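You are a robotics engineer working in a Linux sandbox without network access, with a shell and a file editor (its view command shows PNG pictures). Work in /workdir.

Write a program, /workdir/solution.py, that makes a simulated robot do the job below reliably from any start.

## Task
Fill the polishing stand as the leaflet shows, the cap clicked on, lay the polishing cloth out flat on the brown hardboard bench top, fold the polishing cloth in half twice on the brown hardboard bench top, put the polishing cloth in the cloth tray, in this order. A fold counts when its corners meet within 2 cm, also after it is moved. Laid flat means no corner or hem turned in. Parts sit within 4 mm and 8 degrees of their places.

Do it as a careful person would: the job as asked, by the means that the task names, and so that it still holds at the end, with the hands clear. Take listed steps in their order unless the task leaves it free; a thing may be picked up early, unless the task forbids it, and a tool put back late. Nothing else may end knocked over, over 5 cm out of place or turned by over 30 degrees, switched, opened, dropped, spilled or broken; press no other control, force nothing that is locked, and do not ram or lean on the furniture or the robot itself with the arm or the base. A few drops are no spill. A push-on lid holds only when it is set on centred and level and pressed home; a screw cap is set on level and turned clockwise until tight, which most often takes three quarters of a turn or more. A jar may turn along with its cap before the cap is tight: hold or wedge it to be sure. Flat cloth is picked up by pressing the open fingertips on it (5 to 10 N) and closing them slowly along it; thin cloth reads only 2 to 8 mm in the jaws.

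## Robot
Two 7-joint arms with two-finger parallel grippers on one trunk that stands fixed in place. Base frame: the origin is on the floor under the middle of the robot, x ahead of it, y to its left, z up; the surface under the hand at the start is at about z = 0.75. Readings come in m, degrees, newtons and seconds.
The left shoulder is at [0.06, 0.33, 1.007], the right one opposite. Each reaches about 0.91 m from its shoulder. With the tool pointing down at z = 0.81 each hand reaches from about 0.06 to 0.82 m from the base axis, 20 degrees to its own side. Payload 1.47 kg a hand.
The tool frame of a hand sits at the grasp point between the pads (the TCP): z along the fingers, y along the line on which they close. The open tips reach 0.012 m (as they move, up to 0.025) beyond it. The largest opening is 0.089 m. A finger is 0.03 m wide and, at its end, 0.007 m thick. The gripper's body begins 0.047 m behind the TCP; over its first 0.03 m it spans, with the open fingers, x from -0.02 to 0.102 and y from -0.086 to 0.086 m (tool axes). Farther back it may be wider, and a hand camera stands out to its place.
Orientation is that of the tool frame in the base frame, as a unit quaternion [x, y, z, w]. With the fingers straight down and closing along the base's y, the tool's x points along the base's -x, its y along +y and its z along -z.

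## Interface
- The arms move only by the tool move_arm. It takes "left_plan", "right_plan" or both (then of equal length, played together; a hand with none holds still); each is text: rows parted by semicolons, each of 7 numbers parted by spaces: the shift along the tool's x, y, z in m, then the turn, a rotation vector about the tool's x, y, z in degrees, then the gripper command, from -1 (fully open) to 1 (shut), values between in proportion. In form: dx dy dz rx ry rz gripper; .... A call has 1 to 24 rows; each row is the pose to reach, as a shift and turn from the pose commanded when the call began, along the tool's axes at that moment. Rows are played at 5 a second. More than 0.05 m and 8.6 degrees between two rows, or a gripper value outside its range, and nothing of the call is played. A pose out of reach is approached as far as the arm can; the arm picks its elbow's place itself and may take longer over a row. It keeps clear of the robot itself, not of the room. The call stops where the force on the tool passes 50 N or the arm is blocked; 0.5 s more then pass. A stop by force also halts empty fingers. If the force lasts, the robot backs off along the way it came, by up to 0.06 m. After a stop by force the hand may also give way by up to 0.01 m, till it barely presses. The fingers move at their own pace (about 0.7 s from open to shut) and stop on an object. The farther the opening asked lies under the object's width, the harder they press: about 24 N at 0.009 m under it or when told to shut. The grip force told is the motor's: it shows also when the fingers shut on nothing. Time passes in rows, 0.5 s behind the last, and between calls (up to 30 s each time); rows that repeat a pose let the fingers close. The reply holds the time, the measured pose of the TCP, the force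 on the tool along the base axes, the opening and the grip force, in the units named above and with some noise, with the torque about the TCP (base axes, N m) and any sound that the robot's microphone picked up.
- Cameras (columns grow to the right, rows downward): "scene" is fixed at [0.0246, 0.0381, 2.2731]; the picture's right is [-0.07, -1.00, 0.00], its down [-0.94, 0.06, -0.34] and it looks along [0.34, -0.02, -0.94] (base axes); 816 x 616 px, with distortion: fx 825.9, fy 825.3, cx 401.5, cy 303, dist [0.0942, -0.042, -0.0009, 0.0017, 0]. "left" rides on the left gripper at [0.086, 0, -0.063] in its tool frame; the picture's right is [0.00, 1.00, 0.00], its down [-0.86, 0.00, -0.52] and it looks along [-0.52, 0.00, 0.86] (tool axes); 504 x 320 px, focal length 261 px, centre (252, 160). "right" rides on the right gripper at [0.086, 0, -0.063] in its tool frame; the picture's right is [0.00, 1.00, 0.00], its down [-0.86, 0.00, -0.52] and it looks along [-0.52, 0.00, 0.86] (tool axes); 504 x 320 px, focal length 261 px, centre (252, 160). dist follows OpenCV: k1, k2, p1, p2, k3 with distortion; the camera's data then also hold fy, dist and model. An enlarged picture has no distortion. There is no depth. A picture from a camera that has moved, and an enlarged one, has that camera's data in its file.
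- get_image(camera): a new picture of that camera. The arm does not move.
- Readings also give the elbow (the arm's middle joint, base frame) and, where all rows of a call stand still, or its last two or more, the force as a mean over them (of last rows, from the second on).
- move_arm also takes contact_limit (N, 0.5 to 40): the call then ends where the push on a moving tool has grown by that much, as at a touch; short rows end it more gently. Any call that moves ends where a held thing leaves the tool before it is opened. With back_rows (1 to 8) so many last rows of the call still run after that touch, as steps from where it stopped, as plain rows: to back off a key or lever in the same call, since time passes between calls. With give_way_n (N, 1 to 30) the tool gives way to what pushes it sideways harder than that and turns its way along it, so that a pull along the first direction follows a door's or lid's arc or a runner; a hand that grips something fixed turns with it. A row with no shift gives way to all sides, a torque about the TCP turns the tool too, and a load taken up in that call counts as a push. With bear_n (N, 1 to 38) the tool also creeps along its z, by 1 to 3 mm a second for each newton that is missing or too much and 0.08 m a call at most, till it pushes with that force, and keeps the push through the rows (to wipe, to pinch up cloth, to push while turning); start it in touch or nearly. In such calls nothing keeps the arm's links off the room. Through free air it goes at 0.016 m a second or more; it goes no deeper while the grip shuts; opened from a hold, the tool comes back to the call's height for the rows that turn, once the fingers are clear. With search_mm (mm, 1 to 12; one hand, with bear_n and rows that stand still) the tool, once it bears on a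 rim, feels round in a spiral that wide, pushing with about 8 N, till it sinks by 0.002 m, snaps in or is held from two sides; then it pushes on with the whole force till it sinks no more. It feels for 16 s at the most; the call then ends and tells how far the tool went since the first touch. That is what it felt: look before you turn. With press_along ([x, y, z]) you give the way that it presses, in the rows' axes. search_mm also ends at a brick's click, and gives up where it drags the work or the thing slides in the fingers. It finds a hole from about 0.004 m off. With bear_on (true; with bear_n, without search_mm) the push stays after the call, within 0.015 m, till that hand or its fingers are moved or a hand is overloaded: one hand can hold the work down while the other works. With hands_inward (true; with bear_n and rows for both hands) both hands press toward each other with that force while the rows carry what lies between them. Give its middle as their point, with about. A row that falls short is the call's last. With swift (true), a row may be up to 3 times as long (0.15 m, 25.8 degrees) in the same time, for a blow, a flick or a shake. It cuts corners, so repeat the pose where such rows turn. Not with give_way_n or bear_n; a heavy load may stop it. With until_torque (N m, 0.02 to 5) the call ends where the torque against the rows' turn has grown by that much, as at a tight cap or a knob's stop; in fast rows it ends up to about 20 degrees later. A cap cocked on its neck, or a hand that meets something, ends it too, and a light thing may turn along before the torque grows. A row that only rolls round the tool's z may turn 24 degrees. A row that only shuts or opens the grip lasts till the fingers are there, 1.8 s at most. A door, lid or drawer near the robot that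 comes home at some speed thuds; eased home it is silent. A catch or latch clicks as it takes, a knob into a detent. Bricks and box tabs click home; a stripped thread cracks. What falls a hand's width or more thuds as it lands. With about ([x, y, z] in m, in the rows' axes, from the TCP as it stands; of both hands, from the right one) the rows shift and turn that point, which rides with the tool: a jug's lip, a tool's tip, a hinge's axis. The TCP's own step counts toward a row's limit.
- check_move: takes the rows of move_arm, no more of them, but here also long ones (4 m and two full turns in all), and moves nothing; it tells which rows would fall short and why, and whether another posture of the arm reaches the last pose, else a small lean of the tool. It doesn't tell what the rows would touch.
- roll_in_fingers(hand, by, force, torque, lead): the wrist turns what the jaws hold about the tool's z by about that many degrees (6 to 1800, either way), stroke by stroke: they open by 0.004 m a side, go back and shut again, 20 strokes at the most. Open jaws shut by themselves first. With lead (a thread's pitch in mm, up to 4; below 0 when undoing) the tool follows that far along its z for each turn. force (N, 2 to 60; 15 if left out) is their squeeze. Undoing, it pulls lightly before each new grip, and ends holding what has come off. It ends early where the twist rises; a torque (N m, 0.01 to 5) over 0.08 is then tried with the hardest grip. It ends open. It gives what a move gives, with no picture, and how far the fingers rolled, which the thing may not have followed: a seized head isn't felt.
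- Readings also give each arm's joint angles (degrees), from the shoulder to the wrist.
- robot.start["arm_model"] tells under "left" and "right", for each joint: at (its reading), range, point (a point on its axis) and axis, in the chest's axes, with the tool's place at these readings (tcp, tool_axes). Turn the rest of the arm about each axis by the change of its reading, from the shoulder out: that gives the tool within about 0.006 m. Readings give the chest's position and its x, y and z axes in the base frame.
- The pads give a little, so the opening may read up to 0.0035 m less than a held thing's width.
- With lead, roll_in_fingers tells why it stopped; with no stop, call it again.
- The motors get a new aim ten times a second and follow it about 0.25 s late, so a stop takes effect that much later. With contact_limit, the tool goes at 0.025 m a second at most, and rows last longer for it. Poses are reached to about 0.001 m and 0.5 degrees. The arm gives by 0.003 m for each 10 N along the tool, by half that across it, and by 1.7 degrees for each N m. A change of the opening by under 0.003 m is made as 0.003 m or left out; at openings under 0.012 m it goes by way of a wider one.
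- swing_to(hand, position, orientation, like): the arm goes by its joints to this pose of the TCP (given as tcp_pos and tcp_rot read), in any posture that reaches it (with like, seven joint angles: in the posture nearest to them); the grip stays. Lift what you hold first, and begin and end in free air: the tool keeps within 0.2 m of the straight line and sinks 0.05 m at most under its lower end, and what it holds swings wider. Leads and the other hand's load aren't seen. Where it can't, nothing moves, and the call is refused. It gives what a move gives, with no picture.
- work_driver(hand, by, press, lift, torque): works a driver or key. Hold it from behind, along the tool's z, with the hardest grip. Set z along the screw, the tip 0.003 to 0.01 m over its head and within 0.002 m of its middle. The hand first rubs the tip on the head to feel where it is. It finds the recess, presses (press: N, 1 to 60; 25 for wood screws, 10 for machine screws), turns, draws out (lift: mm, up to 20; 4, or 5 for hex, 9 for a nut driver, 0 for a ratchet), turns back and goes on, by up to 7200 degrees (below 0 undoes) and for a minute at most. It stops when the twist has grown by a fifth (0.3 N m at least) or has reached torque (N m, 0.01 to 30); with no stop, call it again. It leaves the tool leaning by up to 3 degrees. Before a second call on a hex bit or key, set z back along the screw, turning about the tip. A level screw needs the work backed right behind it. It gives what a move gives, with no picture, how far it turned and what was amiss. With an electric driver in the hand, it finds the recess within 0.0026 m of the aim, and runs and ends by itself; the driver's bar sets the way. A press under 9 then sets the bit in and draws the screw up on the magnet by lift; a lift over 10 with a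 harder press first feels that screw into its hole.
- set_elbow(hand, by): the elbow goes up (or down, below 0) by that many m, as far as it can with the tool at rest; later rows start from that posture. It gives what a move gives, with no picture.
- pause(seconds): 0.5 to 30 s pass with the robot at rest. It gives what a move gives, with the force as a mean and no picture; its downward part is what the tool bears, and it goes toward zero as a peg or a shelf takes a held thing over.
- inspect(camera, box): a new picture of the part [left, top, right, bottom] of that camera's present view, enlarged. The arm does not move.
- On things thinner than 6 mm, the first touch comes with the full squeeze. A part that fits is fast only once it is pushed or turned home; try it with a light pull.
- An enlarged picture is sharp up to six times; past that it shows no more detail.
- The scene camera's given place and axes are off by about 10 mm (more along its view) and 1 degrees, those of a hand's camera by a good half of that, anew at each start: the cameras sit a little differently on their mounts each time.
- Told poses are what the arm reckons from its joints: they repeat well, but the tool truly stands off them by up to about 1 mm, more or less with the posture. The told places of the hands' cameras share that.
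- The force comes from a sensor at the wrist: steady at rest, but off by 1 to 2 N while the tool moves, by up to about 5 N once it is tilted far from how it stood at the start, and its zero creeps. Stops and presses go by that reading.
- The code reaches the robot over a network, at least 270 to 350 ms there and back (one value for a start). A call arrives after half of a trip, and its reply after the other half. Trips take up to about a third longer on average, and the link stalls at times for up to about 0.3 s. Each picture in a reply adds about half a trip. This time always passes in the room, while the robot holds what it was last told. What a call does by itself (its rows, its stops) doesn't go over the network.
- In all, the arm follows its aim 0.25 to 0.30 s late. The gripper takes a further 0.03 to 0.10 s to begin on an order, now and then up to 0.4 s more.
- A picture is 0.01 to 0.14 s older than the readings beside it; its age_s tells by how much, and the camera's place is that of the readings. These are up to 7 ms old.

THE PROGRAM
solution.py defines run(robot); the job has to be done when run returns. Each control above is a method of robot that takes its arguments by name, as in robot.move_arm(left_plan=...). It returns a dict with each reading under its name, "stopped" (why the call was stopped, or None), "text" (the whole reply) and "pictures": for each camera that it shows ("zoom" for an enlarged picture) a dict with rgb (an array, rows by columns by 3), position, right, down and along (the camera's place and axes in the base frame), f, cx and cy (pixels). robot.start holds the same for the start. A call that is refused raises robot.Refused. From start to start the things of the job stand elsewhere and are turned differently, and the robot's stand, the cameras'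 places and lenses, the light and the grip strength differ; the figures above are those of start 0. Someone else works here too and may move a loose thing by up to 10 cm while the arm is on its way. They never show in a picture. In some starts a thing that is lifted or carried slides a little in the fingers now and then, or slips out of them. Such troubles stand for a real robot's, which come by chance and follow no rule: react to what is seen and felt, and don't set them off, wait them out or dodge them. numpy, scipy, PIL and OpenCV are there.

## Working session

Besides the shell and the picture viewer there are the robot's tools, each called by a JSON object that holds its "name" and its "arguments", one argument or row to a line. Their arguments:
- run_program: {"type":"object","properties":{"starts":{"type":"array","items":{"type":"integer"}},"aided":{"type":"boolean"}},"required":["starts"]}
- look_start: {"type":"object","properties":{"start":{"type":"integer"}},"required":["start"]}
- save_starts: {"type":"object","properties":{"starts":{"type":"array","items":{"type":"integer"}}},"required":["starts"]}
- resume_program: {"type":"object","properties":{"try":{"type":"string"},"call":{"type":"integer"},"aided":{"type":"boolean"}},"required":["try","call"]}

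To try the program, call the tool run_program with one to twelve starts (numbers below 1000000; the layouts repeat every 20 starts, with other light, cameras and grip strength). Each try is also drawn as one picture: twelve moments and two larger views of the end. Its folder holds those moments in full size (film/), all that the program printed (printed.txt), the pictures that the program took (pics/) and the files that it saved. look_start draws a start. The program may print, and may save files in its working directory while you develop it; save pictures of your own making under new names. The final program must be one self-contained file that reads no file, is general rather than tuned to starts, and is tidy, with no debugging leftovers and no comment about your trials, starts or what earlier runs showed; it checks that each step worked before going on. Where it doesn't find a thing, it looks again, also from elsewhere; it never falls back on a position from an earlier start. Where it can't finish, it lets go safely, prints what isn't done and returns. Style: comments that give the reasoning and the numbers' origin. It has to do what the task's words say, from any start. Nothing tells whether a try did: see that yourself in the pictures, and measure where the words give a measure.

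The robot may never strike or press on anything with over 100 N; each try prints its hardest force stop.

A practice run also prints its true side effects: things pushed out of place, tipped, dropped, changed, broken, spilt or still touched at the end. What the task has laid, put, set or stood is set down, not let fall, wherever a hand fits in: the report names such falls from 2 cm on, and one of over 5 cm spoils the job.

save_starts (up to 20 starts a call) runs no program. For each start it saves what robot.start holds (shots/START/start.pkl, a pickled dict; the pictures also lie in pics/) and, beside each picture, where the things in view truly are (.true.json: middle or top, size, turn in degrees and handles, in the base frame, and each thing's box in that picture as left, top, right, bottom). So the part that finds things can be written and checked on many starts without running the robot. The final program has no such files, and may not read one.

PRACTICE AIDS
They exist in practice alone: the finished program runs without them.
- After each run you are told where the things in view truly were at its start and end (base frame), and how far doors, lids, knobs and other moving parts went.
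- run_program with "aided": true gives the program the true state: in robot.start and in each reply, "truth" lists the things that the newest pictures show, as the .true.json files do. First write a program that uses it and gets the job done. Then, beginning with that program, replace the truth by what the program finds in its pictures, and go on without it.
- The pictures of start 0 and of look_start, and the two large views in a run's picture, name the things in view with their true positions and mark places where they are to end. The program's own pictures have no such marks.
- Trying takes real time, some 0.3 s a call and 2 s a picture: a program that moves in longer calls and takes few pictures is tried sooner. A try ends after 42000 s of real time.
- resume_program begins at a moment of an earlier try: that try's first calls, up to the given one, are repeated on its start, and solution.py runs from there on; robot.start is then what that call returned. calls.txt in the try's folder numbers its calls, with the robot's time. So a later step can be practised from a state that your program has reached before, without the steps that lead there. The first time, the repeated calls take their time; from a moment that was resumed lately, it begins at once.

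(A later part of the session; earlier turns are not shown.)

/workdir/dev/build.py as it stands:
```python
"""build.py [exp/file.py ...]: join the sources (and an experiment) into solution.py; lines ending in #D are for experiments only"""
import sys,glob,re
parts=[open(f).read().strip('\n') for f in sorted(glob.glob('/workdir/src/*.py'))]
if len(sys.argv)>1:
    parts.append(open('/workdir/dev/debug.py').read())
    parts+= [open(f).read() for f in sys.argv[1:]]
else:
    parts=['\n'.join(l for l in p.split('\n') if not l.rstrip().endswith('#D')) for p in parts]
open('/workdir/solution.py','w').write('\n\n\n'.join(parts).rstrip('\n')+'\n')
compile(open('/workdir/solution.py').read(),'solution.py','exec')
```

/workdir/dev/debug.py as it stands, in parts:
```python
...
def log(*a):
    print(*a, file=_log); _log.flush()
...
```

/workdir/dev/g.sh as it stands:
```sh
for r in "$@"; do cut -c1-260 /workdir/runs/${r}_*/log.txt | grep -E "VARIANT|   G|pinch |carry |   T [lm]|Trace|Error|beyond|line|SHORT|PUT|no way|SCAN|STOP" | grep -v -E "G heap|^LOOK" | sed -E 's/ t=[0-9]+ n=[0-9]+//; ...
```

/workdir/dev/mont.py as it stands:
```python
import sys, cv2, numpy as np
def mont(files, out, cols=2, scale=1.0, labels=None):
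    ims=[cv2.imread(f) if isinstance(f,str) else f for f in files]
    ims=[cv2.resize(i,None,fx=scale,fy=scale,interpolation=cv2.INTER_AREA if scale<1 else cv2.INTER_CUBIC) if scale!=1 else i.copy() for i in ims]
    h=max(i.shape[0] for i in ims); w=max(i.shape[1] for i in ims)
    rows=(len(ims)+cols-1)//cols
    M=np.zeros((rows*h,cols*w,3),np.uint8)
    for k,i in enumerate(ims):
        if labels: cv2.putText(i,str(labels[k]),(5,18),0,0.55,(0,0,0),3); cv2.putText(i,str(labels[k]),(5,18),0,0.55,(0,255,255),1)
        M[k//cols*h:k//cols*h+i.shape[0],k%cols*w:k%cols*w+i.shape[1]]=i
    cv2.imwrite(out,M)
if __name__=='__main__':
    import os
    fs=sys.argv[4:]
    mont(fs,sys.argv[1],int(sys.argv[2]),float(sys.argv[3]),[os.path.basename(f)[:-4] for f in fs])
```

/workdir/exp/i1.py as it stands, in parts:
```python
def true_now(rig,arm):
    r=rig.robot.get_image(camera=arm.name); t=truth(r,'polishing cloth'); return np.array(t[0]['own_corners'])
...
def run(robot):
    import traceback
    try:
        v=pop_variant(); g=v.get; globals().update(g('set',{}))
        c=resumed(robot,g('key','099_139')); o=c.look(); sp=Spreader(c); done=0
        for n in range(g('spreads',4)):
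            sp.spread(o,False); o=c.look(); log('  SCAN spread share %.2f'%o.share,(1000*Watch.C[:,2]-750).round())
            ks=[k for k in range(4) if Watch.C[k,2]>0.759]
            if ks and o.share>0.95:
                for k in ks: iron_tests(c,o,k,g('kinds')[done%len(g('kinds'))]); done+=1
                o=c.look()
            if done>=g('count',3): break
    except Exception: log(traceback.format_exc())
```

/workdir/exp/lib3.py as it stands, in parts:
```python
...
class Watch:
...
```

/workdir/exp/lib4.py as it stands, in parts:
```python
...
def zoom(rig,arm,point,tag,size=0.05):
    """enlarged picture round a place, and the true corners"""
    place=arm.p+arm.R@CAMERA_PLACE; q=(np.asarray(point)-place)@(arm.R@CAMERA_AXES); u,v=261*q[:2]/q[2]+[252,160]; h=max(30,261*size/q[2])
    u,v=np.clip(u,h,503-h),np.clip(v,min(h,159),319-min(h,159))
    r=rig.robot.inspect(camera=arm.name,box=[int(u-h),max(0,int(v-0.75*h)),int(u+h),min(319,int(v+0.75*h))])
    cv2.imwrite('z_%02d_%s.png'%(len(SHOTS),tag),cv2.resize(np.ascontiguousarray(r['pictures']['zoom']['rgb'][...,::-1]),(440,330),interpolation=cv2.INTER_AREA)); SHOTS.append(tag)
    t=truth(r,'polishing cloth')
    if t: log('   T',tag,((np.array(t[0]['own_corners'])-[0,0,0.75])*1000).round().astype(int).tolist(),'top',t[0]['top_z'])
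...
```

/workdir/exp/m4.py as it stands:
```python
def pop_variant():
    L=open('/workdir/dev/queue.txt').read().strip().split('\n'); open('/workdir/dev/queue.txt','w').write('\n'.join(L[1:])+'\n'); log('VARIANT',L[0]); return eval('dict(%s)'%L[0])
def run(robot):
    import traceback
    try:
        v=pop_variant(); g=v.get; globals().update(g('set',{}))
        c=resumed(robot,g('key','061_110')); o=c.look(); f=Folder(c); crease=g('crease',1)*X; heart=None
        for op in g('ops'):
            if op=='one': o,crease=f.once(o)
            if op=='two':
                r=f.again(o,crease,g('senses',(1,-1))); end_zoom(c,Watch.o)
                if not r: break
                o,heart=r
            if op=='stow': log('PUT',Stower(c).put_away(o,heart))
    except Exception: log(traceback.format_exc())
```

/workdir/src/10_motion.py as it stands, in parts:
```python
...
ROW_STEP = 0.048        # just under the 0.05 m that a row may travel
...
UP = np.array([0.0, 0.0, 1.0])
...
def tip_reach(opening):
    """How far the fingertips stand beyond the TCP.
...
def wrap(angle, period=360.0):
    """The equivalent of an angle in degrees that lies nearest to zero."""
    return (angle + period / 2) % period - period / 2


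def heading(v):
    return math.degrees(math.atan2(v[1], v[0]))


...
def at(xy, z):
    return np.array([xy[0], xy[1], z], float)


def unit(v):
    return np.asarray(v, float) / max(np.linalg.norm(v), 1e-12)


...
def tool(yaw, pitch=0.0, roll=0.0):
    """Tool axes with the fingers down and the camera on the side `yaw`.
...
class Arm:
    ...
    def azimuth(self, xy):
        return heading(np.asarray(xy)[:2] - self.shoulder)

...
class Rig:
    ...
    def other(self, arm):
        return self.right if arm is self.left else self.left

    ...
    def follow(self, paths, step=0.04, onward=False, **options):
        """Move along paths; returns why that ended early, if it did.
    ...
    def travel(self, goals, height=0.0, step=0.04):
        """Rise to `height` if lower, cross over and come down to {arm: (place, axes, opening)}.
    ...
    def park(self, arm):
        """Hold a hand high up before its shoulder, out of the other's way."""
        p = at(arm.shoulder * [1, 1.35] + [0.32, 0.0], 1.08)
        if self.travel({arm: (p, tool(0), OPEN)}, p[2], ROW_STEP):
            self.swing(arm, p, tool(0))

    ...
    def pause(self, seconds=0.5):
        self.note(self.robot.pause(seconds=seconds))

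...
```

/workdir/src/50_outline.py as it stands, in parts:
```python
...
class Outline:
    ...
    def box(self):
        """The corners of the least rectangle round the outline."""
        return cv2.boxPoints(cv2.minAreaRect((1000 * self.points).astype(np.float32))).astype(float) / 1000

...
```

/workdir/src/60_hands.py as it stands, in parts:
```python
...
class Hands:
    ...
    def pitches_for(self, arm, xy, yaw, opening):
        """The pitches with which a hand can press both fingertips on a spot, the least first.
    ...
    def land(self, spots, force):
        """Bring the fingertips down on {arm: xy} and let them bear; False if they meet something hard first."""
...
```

```bash
cd /workdir && sh dev/g.sh 100; grep -E "spread sense|Error" runs/100*/log.txt | cut -c1-150
```

```text
spreads=5,count=3,kinds=[[('press',0.018,5,5),('press',0.018,5,48),('press',0.018,25,20),('wipe',0.0,3,12)],[('wipe',0.0,3,12),('press',0.027,10,15),('press',0.01,10,15)],[('press',0.027,20,15),('press',0.012,20,15)]]
   pinch l w 5.6 r w 2.1
  SCAN spread share 0.88 [ 1.  1. 21.  1.]
   pinch l w 5.3 r w 6.3
  SCAN spread share 1.03 [ 1. 10.  1.  1.]
  SCAN corner 1 pitch 0 z10 | press 18 5N 5r: z8 d1 | press 18 5N 48r: z8 d2 | press 18 25N 20r: z8 d1 | wipe 0 3N 12r: z8 d60 | later z8
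   pinch l w 2.4 r w 4.6
  SCAN spread share 1.02 [ 1.  1.  1. 11.]
  SCAN corner 3 pitch 0 z11 | wipe 0 3N 12r: z11 d59 | press 27 10N 15r: z11 d59 | press 10 10N 15r: z11 d57 | later z11
   pinch l w 5.9 r w 5.3
  SCAN spread share 1.01 [ 3. 18.  1.  1.]
  SCAN corner 1 pitch 0 z18 | press 27 20N 15r: z17 d3 | press 12 20N 15r: z14 d10 | later z14
  spread sense -1 angle 0 stuck 0 edge 0 [-90.  90.] [0. 0.] [0.5901 0.1737] [ 0.5911 -0.1189] deep [12, 10]
  spread sense -1 angle -7 stuck 0 edge 0 [-96.6661  78.1941] [0. 0.] [0.589 0.153] [ 0.5548 -0.1374] deep [8, 13]
  spread sense -1 angle 84 stuck 0 edge 0 [-2.4255 -5.1041] [0. 0.] [0.2668 0.1274] [0.5386 0.0982] deep [10, 20]
  spread sense 1 angle -4 stuck 0 edge 1 [-94.7749  88.8391] [0. 0.] [0.2802 0.1232] [ 0.2609 -0.1645] deep [14, 11]
```

```bash
cd /workdir && cat >> exp/i1.py <<'E'
def iron_tests(c,o,k,kinds):
    rig,hands=c.rig,c.hands; C=Watch.C; xy=C[k,:2]; apex=min(o.quad,key=lambda b:np.linalg.norm(b-xy)); out=unit(apex-o.box.mean(0))
    arm=min(rig.arms,key=lambda a:np.linalg.norm(xy-a.shoulder)); rig.park(rig.other(arm)); res=['corner %d z%.0f'%(k,1000*C[k,2]-750)]
    for a,w0,d,reopen in kinds:
        a,w0,d=a/1000,w0/1000,d/1000; spot=xy-(a+w0/2)*out
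        az=arm.azimuth(xy); yaw=az+wrap(heading(out)+90-az,180); pitch=next(hands.pitches_for(arm,spot,yaw,w0),0); R=tool(yaw,pitch)
        rig.travel({arm:(at(spot,c.z+0.045)-tip_reach(w0)*R[:,2],R,w0)},c.z+0.14 if len(res)==1 else 0,ROW_STEP)
        hands.land({arm:spot},6); p=arm.p; level=lambda w:(tip_reach(w)-tip_reach(w0))*UP
        ws=[*np.linspace(w0,w0-d,5)[1:],w0-d]+([*np.linspace(w0-d,w0,5)[1:],w0] if reopen else [])
        rig.follow({arm:[(p-at(out,0)*(w0-w)/2+level(w),None,w) for w in ws]},onward=True,bear_n=6)
        rig.follow({arm:[(arm.p+0.05*UP,None,None)]},0.015,onward=True); rig.pause(0.5); N=true_now(rig,arm)
        res.append('| p%d a%.0f w%.0f d%.0f re%d: z%.0f d%.0f'%(pitch,1000*a,1000*w0,1000*d,reopen,1000*N[k,2]-750,1000*(N[k,:2]-xy)@out))
        zoom(rig,arm,N[k],'ruck')
        if N[k,2]<0.755: break
        xy=N[k,:2]
    log('  SCAN',*res)
E
python3 dev/build.py exp/lib3.py exp/lib4.py exp/m4.py exp/i1.py && sed -i 's/sp.spread(o,False); o=c.look()/n and sp.spread(o,False); o=c.look() if n else o/' exp/i1.py && python3 dev/build.py exp/lib3.py exp/lib4.py exp/m4.py exp/i1.py && cat > dev/queue.txt <<'E'
spreads=7,count=5,kinds=[[(8,35,12,1),(8,50,25,1),(8,35,22,0)],[(8,50,25,1),(8,35,12,1)],[(8,26,10,1),(8,40,25,1)]]
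E
```

```text
(no output)
```

{"name": "resume_program", "arguments": {
  "try": "100_start139",
  "call": 141,
  "aided": true
}}

```text
start 139: the program ran to its end; ended at 688 s after 161 calls; force stops 0; side effects: none; picture: runs/101_start139/film.png
truly, at the start (base frame, m): compound bar middle [0.55, 0.543, 0.78], turned -8.0 degrees; compound bar middle [0.305, 0.213, 0.78], turned 46.0 degrees; compound bar middle [0.398, 0.193, 0.78], turned 40.0 degrees; compound bar middle [0.274, 0.264, 0.78], turned 65.0 degrees; felt wheel middle [0.405, 0.256, 0.76], turned 162.0 degrees; felt wheel middle [0.378, 0.542, 0.76], turned -130.0 degrees; felt wheel middle [0.274, 0.461, 0.76], turned 86.0 degrees; felt wheel middle [0.408, 0.353, 0.76], turned -154.0 degrees; alloy polish middle [0.343, 0.454, 0.795], turned -44.0 degrees; polish cap middle [0.323, 0.337, 0.758], turned -80.0 degrees; polishing cloth middle [0.443, 0.037, 0.77], its own corners [[0.526, 0.095, 0.751], [0.534, -0.018, 0.751], [0.471, -0.085, 0.751], [0.29, 0.097, 0.751]], 39% lying open; brown hardboard bench top top [0.6, 0.06, 0.75], turned -90.0 degrees; polish tray top [0.471, -0.352, 0.754], turned -75.0 degrees; polishing stand middle [0.535, 0.395, 0.769], turned -90.0 degrees; cloth tray middle [0.471, -0.352, 0.765], turned -75.0 degrees
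truly, at the end (base frame, m): compound bar middle [0.55, 0.543, 0.78], turned -8.0 degrees; compound bar middle [0.499, 0.64, 0.78], turned 46.0 degrees; compound bar middle [0.42, 0.639, 0.78], turned 40.0 degrees; compound bar middle [0.34, 0.64, 0.78], turned 64.0 degrees; felt wheel middle [0.3, 0.559, 0.76], turned 162.0 degrees; felt wheel middle [0.378, 0.542, 0.76], turned -130.0 degrees; felt wheel middle [0.274, 0.461, 0.76], turned 86.0 degrees; felt wheel middle [0.408, 0.353, 0.76], turned -154.0 degrees; alloy polish middle [0.343, 0.454, 0.795], turned -44.0 degrees; polish cap middle [0.323, 0.337, 0.758], turned -80.0 degrees; polishing cloth middle [0.383, 0.023, 0.752], its own corners [[0.535, 0.175, 0.751], [0.279, 0.162, 0.763], [0.272, -0.126, 0.753], [0.526, -0.135, 0.752]], 83% lying open; brown hardboard bench top top [0.6, 0.06, 0.75], turned -90.0 degrees; polish tray top [0.471, -0.352, 0.754], turned -75.0 degrees; cloth tray middle [0.471, -0.352, 0.765], turned -75.0 degrees; polishing stand middle [0.535, 0.395, 0.769], turned -90.0 degrees
```

```bash
cd /workdir && sh dev/g.sh 101 | grep -v "pinch l"; grep -E "Error" runs/101*/log.txt | cut -c1-150; python3 dev/mont.py /tmp/m.png 4 0.6 runs/101*/z_*ruck.png
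```

```text
spreads=7,count=5,kinds=[[(8,35,12,1),(8,50,25,1),(8,35,22,0)],[(8,50,25,1),(8,35,12,1)],[(8,26,10,1),(8,40,25,1)]]
  SCAN spread share 1.03 [1. 8. 1. 1.]
  SCAN spread share 1.03 [ 1.  1.  1. 11.]
  SCAN corner 3 z11 | p0 a8 w35 d12 re1: z9 d2 | p0 a8 w50 d25 re1: z10 d1 | p0 a8 w35 d22 re0: z6 d1
  SCAN spread share 1.03 [ 1. 19.  8.  1.]
  SCAN corner 1 z19 | p0 a8 w50 d25 re1: z10 d5 | p0 a8 w35 d12 re1: z9 d-1
  SCAN spread share 0.97 [1. 1. 1. 9.]
  SCAN spread share 1.02 [ 1. 15.  4.  1.]
  SCAN corner 1 z15 | p0 a8 w26 d10 re1: z10 d3 | p0 a8 w40 d25 re1: z8 d0
  SCAN spread share 0.97 [1. 1. 1. 9.]
  SCAN spread share 0.86 [ 1. 13.  3.  2.]
```

View /tmp/m.png

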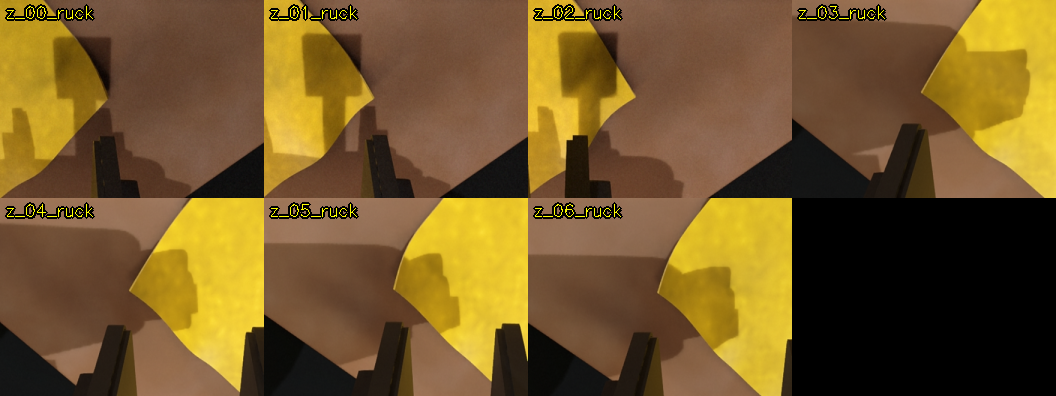

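```bash
cd /workdir && wc -l src/*.py && cat src/90_run.py && cat src/74_fold.py
```

```text
   442 src/10_motion.py
   302 src/20_camera.py
   279 src/30_shapes.py
    63 src/35_bench.py
   248 src/40_kit.py
   459 src/42_fill.py
   146 src/50_outline.py
   226 src/60_hands.py
   169 src/70_cloth.py
   224 src/72_flatten.py
   213 src/74_fold.py
    98 src/76_stow.py
    61 src/90_run.py
  2930 total
# ----------------------------------------------------------------------------
# The job
# ----------------------------------------------------------------------------

STEPS = ["filling the stand", "laying the cloth flat", "folding it twice", "putting it in the tray"]


class Job:
    """The steps in their order; `done` counts those that have been seen to have worked."""

    def __init__(self, robot):
        self.rig, self.bench = Rig(robot), Bench()
        self.done = 0

    def fill_stand(self):
        """Returns the kit with all parts in the stand."""
        rig = self.rig
        rig.swing(rig.right, at(rig.right.shoulder + [0.29, -0.02], 1.1), tool(0))
        kit = Kit(rig, self.bench)
        kit.begin()
        Filler(kit).fill()
        self.done = 1
        return kit

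    def do_cloth(self, kit):
        """Lay out, fold and put away; a fold that is or comes undone is begun again from the flat cloth."""
        place = Workplace(self.rig, self.bench, kit.stand, kit.rigid())
        place.begin()
        spreader, folder, stower = Spreader(place), Folder(place), Stower(place)
        for _ in range(5):
            self.done = 1
            outline = spreader.flatten()
            self.done = 2
            folded = folder.once(outline)
            folded = folded and folder.again(*folded)
            if folded:
                self.done = 3
                if stower.put_away(*folded):
                    self.done = 4
                    return
        raise Trouble("the cloth does not stay folded")

    def clear_hands(self):
        """Set down whatever a hand still holds, and take both up out of the way."""
        rig = self.rig
        for arm in rig.arms:
            if arm.grip < 0.002 < arm.width:
                rig.go(arm, at(arm.p, self.bench.z), step=0.005, contact_limit=3)
                rig.set_grip(arm, min(arm.width + 0.02, OPEN), 2)
            rig.go(arm, arm.drawn_in(at(arm.p, max(arm.p[2], self.bench.z + 0.2)), arm.R), step=0.02)
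        for arm in rig.arms:
            rig.park(arm)


def run(robot):
    job = Job(robot)
    try:
        job.do_cloth(job.fill_stand())
    except (Trouble, robot.Refused) as trouble:
        print("Stopped because %s. Not done: %s." % (trouble, ", ".join(STEPS[job.done:])))
    job.clear_hands()
# ----------------------------------------------------------------------------
# Folding the cloth
# ----------------------------------------------------------------------------

MID_OPENING = 0.05      # for a pinch across the middle of a hem
DROP = (SIDE - MID_OPENING) / 2         # what hangs below the fingers from such a pinch
# Fingertips behind their last place and over the bench while they lay the two hanging halves down.
LAY_HALVES = [(DROP + 0.04, DROP + 0.02), (DROP + 0.005, DROP - 0.01), (0.04, 0.04), (0.0, 0.008)]
# Shares of the way and heights of the fingertips. They go up and down at 45 degrees, so that the cloth hangs
# straight from them: a lower way drags the other half along, and a higher one rolls the crease too far.
CARRY = [(0.07, 0.028), (0.2, 0.056), (0.5, 0.113), (0.545, 0.113), (0.99, 0.01), (1.0, 0.01)]
PAIR_OPENING = 0.05     # for a pinch of both layers from their edge
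PAIR_RIDGE = 0.039      # the length of cloth that it takes up
PAIR_STEP = 0.0023      # what two layers measure under a pressing fingertip
PAIR_PRESS = 9.0
SQUEEZES = [0.0]


class Folder:
    """Folds once by lifting the cloth along its middle, and again by carrying one short end over to the other."""

    def __init__(self, place):
        self.place, self.hands, self.rig, self.z = place, place.hands, place.rig, place.z

    # The first fold

    def mid_grips(self, outline):
        """Stances that pinch the middles of the left and the right hem, the cameras inward if that can be."""
        middle, ahead, _, _ = outline.axes(X)
        spots = []
        for out in (left_of(ahead), -left_of(ahead)):
            inside = np.mean(sorted(outline.quad, key=lambda xy: xy @ out)[2:], axis=0) - 0.03 * out
            spots.append(inside + (outline.extent(inside, out, 0.06) - FINGER_HALF) * out)
        grip = Stance.on(*spots)
        for turns in itertools.product((-90, 90), (90, -90)):
            yaws = grip.angle + np.array(turns)
            pitches = [next(self.hands.pitches_for(arm, xy, yaw, MID_OPENING), None)
                       for arm, xy, yaw in zip(self.rig.arms, spots, yaws)]
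            if None not in pitches:
                yield grip.but(yaws=yaws, pitches=pitches)

    def drape_plan(self, outline):
        """The grip and the stances that lift the cloth and lay it down with its crease on the far side; or None."""
        for spot, grip in itertools.product(self.strip_places(), self.mid_grips(outline)):
            last = Stance(spot + (SIDE / 4 - MID_OPENING / 2) * X, 0.0, 0.0, grip.half + 0.001, grip.yaws - grip.angle)
            way = [grip.but(height=0.05), grip.but(height=LAY_HALVES[0][1])] + [
                last.but(middle=last.middle - far * X, height=height) for far, height in LAY_HALVES]
            if self.hands.can_take(grip, MID_OPENING) and self.hands.allows(way + [last.but(middle=last.middle + 0.05 * X)]):
                log("  drape to", spot - self.place.site, grip.yaws, grip.pitches)  #D
                return grip, way
        log("  no way to drape")  #D
        return None

    def strip_places(self):
        """Middles for the once folded cloth; first those where a hand can best carry either end over."""
        site = self.place.site

        def cost(spot):
            plans = [self.carry_plan(spot - ahead * SIDE / 2, ahead) for ahead in (Y, -Y)]
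            return sum(plan[0] if plan else 9 for plan in plans) + 4 * abs(spot[0] - 0.44) + 8 * abs(spot[1] - site[1])

        spots = itertools.product(np.arange(0, site[0] - self.place.edge - SIDE / 4 - 0.03, 0.02), (0, 0.02, -0.02))
        return sorted((site + [-back, aside] for back, aside in spots), key=cost)[:6]

    @staticmethod
    def skew(outline):
        """How far the flat cloth's far hem lies to the left of its near one."""
        middle, ahead, _, _ = outline.axes(X)
        near, far = np.split(np.array(sorted(outline.quad, key=lambda xy: xy @ ahead)), 2)
        along = unit(sum(max(hem, key=lambda xy: xy @ left_of(ahead)) - hem.mean(axis=0) for hem in (near, far)))
        return (far.mean(axis=0) - near.mean(axis=0)) @ along

    def once(self, outline):
        """Fold the flat cloth; returns its outline, or None if it has to be laid out anew."""
        hands, arms = self.hands, self.rig.arms
        for _ in range(4):
            plan, folded = self.drape_plan(outline), False
            if plan:
                folded = self.drape(outline, *plan)
            else:
                self.place.swivel(outline, -heading(outline.axes(X)[1]), self.place.site)
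            outline = self.place.look()
            if folded:
                return outline if outline.is_folded(1) else None
            if not outline.is_flat():
                break
        return None

    def drape(self, outline, grip, way):
        """Both halves hang alike from a pinch across the middle, so their corners meet when they are laid down."""
        hands, arms = self.hands, self.rig.arms
        spots = self.place.poise(outline, grip, MID_OPENING)
        hands.pinch(spots, dict.fromkeys(spots, np.zeros(2))) if spots else None
        if not all(arm.grip == 0 for arm in arms) or not hands.hold():
            hands.retreat(grip, MID_OPENING)
            return False
        hands.glide(way, 0.015)
        hands.leave(arms, X, 2)
        return True

    # The second fold

    def carry_plan(self, start, ahead):
        """The cost, the arm and the yaw and pitch of a hand that can carry a short end over from `start`; or None."""
        plans = []
        for arm, side, pitch in itertools.product(self.rig.arms, (90, -90), (0, 3, -3, 7)):
            yaw = arm.azimuth(start) + wrap(heading(ahead) + side - arm.azimuth(start))
            R = tool(yaw, pitch)
            ways = [(PAIR_OPENING / 2, 0.0, PAIR_OPENING), (PAIR_OPENING / 2, POISED, PAIR_OPENING),
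                    (SIDE / 2, 0.115, 0.0), (SIDE + 0.025, 0.008, LEAVE[0][2])]
            poses = [(at(start + far * ahead, self.z + height) - tip_reach(opening) * R[:, 2], R, opening)
                     for far, height, opening in ways]
            if all(abs(arm.twist(p, R)) < 140 and self.hands.room(p, R, opening) > 0.006 and arm.bends(p, R)
                   for p, R, opening in poses):
                reach = max(np.linalg.norm(p[:2] - arm.shoulder) for p, _, _ in poses)
                plans.append((abs(pitch) / 10 + reach + abs(yaw - arm.azimuth(start)) / 300, arm, yaw, pitch))
        return min(plans, key=lambda plan: plan[0], default=None)

    @staticmethod
    def step_roll(opening):
        """The roll that has one fingertip on the bench and the other, 0.007 m thick like it, on two layers."""
        return math.degrees(PAIR_STEP / (max(opening, 0.012) + 0.007))

    def take_pair(self, arm, hem, ahead, yaw, pitch):
        """Pinch both layers of a short end from its edge.

        Both fingers must bear: the inner one to pin the bottom layer, the outer one so that this cannot slip
        under it. They do so within about a degree of roll, which the wrist's torque shows.
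        """
        rig, xy = self.rig, hem + (PAIR_OPENING / 2 - BEYOND_HEM) * ahead
        sense, trim = np.sign(ahead @ direction(yaw + 90)), 0.0
        rig.pause()
        force, torque = arm.force, arm.torque
        if not self.hands.land({arm: xy}, PAIR_PRESS):
            return False

        def pose(opening):
            R = tool(yaw, pitch, sense * (self.step_roll(opening) + trim))
            p = at(xy + ahead * (PAIR_OPENING - opening) / 2 - tip_reach(opening) * R[:2, 2], 0)
            return at(p, level - lowest(finger_boxes(opening), p, R)), R, opening

        for _ in range(4):
            push = arm.force - force
            lever = np.cross(UP, arm.torque - torque - np.cross(arm.tip - arm.p, push))[:2] @ ahead / max(push[2], 3.0)
            log("   pinch lever %.0f trim %.1f F %.1f" % (1000 * lever, trim, push[2]))  #D
            if abs(lever) < 0.009:
                break
            # The load passes from one finger to the other, 0.055 m, over about 1.7 degrees.
            trim += lever * 1.7 / 0.055
            R = tool(yaw, pitch, sense * (self.step_roll(PAIR_OPENING) + trim))
            rig.follow({arm: [(at(xy, arm.tip[2]) - tip_reach(PAIR_OPENING) * R[:, 2], R, None)] + [(None, None, None)] * 4},
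                       onward=True, bear_n=PAIR_PRESS)
        for goal in SQUEEZES:
            level = lowest(finger_boxes(arm.grip), arm.p, arm.R)
            rig.follow({arm: [pose(opening) for opening in [*np.linspace(arm.grip, goal, 11)[1:], goal, goal]]},
                       onward=True, bear_n=PAIR_PRESS)
            log("   pinch w %.1f" % (1000 * arm.width))  #D
        return arm.width > ONE_LAYER

    def carry(self, outline, start, goal, arm, yaw, pitch):
        """One attempt to carry the end at `start` over to that at `goal`; False if it was not taken."""
        rig, hands, ahead = self.rig, self.hands, unit(goal - start)
        xy = start + (PAIR_OPENING / 2 - BEYOND_HEM) * ahead
        R = tool(yaw, pitch, self.step_roll(PAIR_OPENING) * np.sign(ahead @ direction(yaw + 90)))
        rig.park(rig.other(arm))
        rig.travel({arm: (at(xy, self.z + POISED) - tip_reach(PAIR_OPENING) * R[:, 2], R, PAIR_OPENING)}, self.z + CROSSING, ROW_STEP)
        if not (self.place.in_place(outline, {arm: xy}) and self.take_pair(arm, start, ahead, yaw, pitch)):
            hands.withdraw([arm], PAIR_OPENING)
            return False
        R, held, end = tool(yaw, pitch), arm.tip[:2], goal - PAIR_RIDGE * ahead

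        def pose(xy, height):
            return at(xy, self.z + height) - tip_reach(0.0) * R[:, 2], R, None

        way = [pose(held + share * (end - held), height) for share, height in CARRY]
        self.spy("pinch", arm, outline, goal, ahead)  #D
        rig.follow({arm: way[:2]}, 0.02, onward=True)
        self.spy("lift", arm, outline, goal, ahead)  #D
        rig.follow({arm: way[2:3]}, 0.02, onward=True)
        self.spy("mid", arm, outline, goal, ahead)  #D
        rig.follow({arm: way[3:]}, 0.02, onward=True)
        self.spy("last", arm, outline, goal, ahead)  #D
        hands.leave([arm], ahead, 4)
        return True

    def spy(self, *a):  #D
        pass  #D

    def again(self, outline, sense):
        """Fold the once folded cloth again, carrying an end to the left if `sense` is 1, else to the right.

        Returns its outline and the way to the corner where the creases meet, or None like `once`.
        """
        crease = X
        for _ in range(4):
            middle, crease, _, _ = outline.axes(crease)
            ahead = sense * left_of(crease)
            start = middle - ahead * outline.extent(middle, -ahead, 2 * FINGER_HALF, 90)
            goal = middle + ahead * outline.extent(middle, ahead, 2 * FINGER_HALF)
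            plan = self.carry_plan(start, ahead)
            if not plan:
                log("  no way to fold")  #D
                outline, crease = self.place.align(outline, crease, -crease, self.strip_places()[0])
                continue
            hand = plan[1:]
            log("  carry", start, goal, hand[0].name, hand[1:])  #D
            folded = self.carry(outline, start, goal, *hand)
            outline = self.place.look()
            if folded:
                return (outline, unit(crease + unit(start - goal))) if outline.is_folded(2) else None
            if not outline.is_folded(1):
                break
        return None
```

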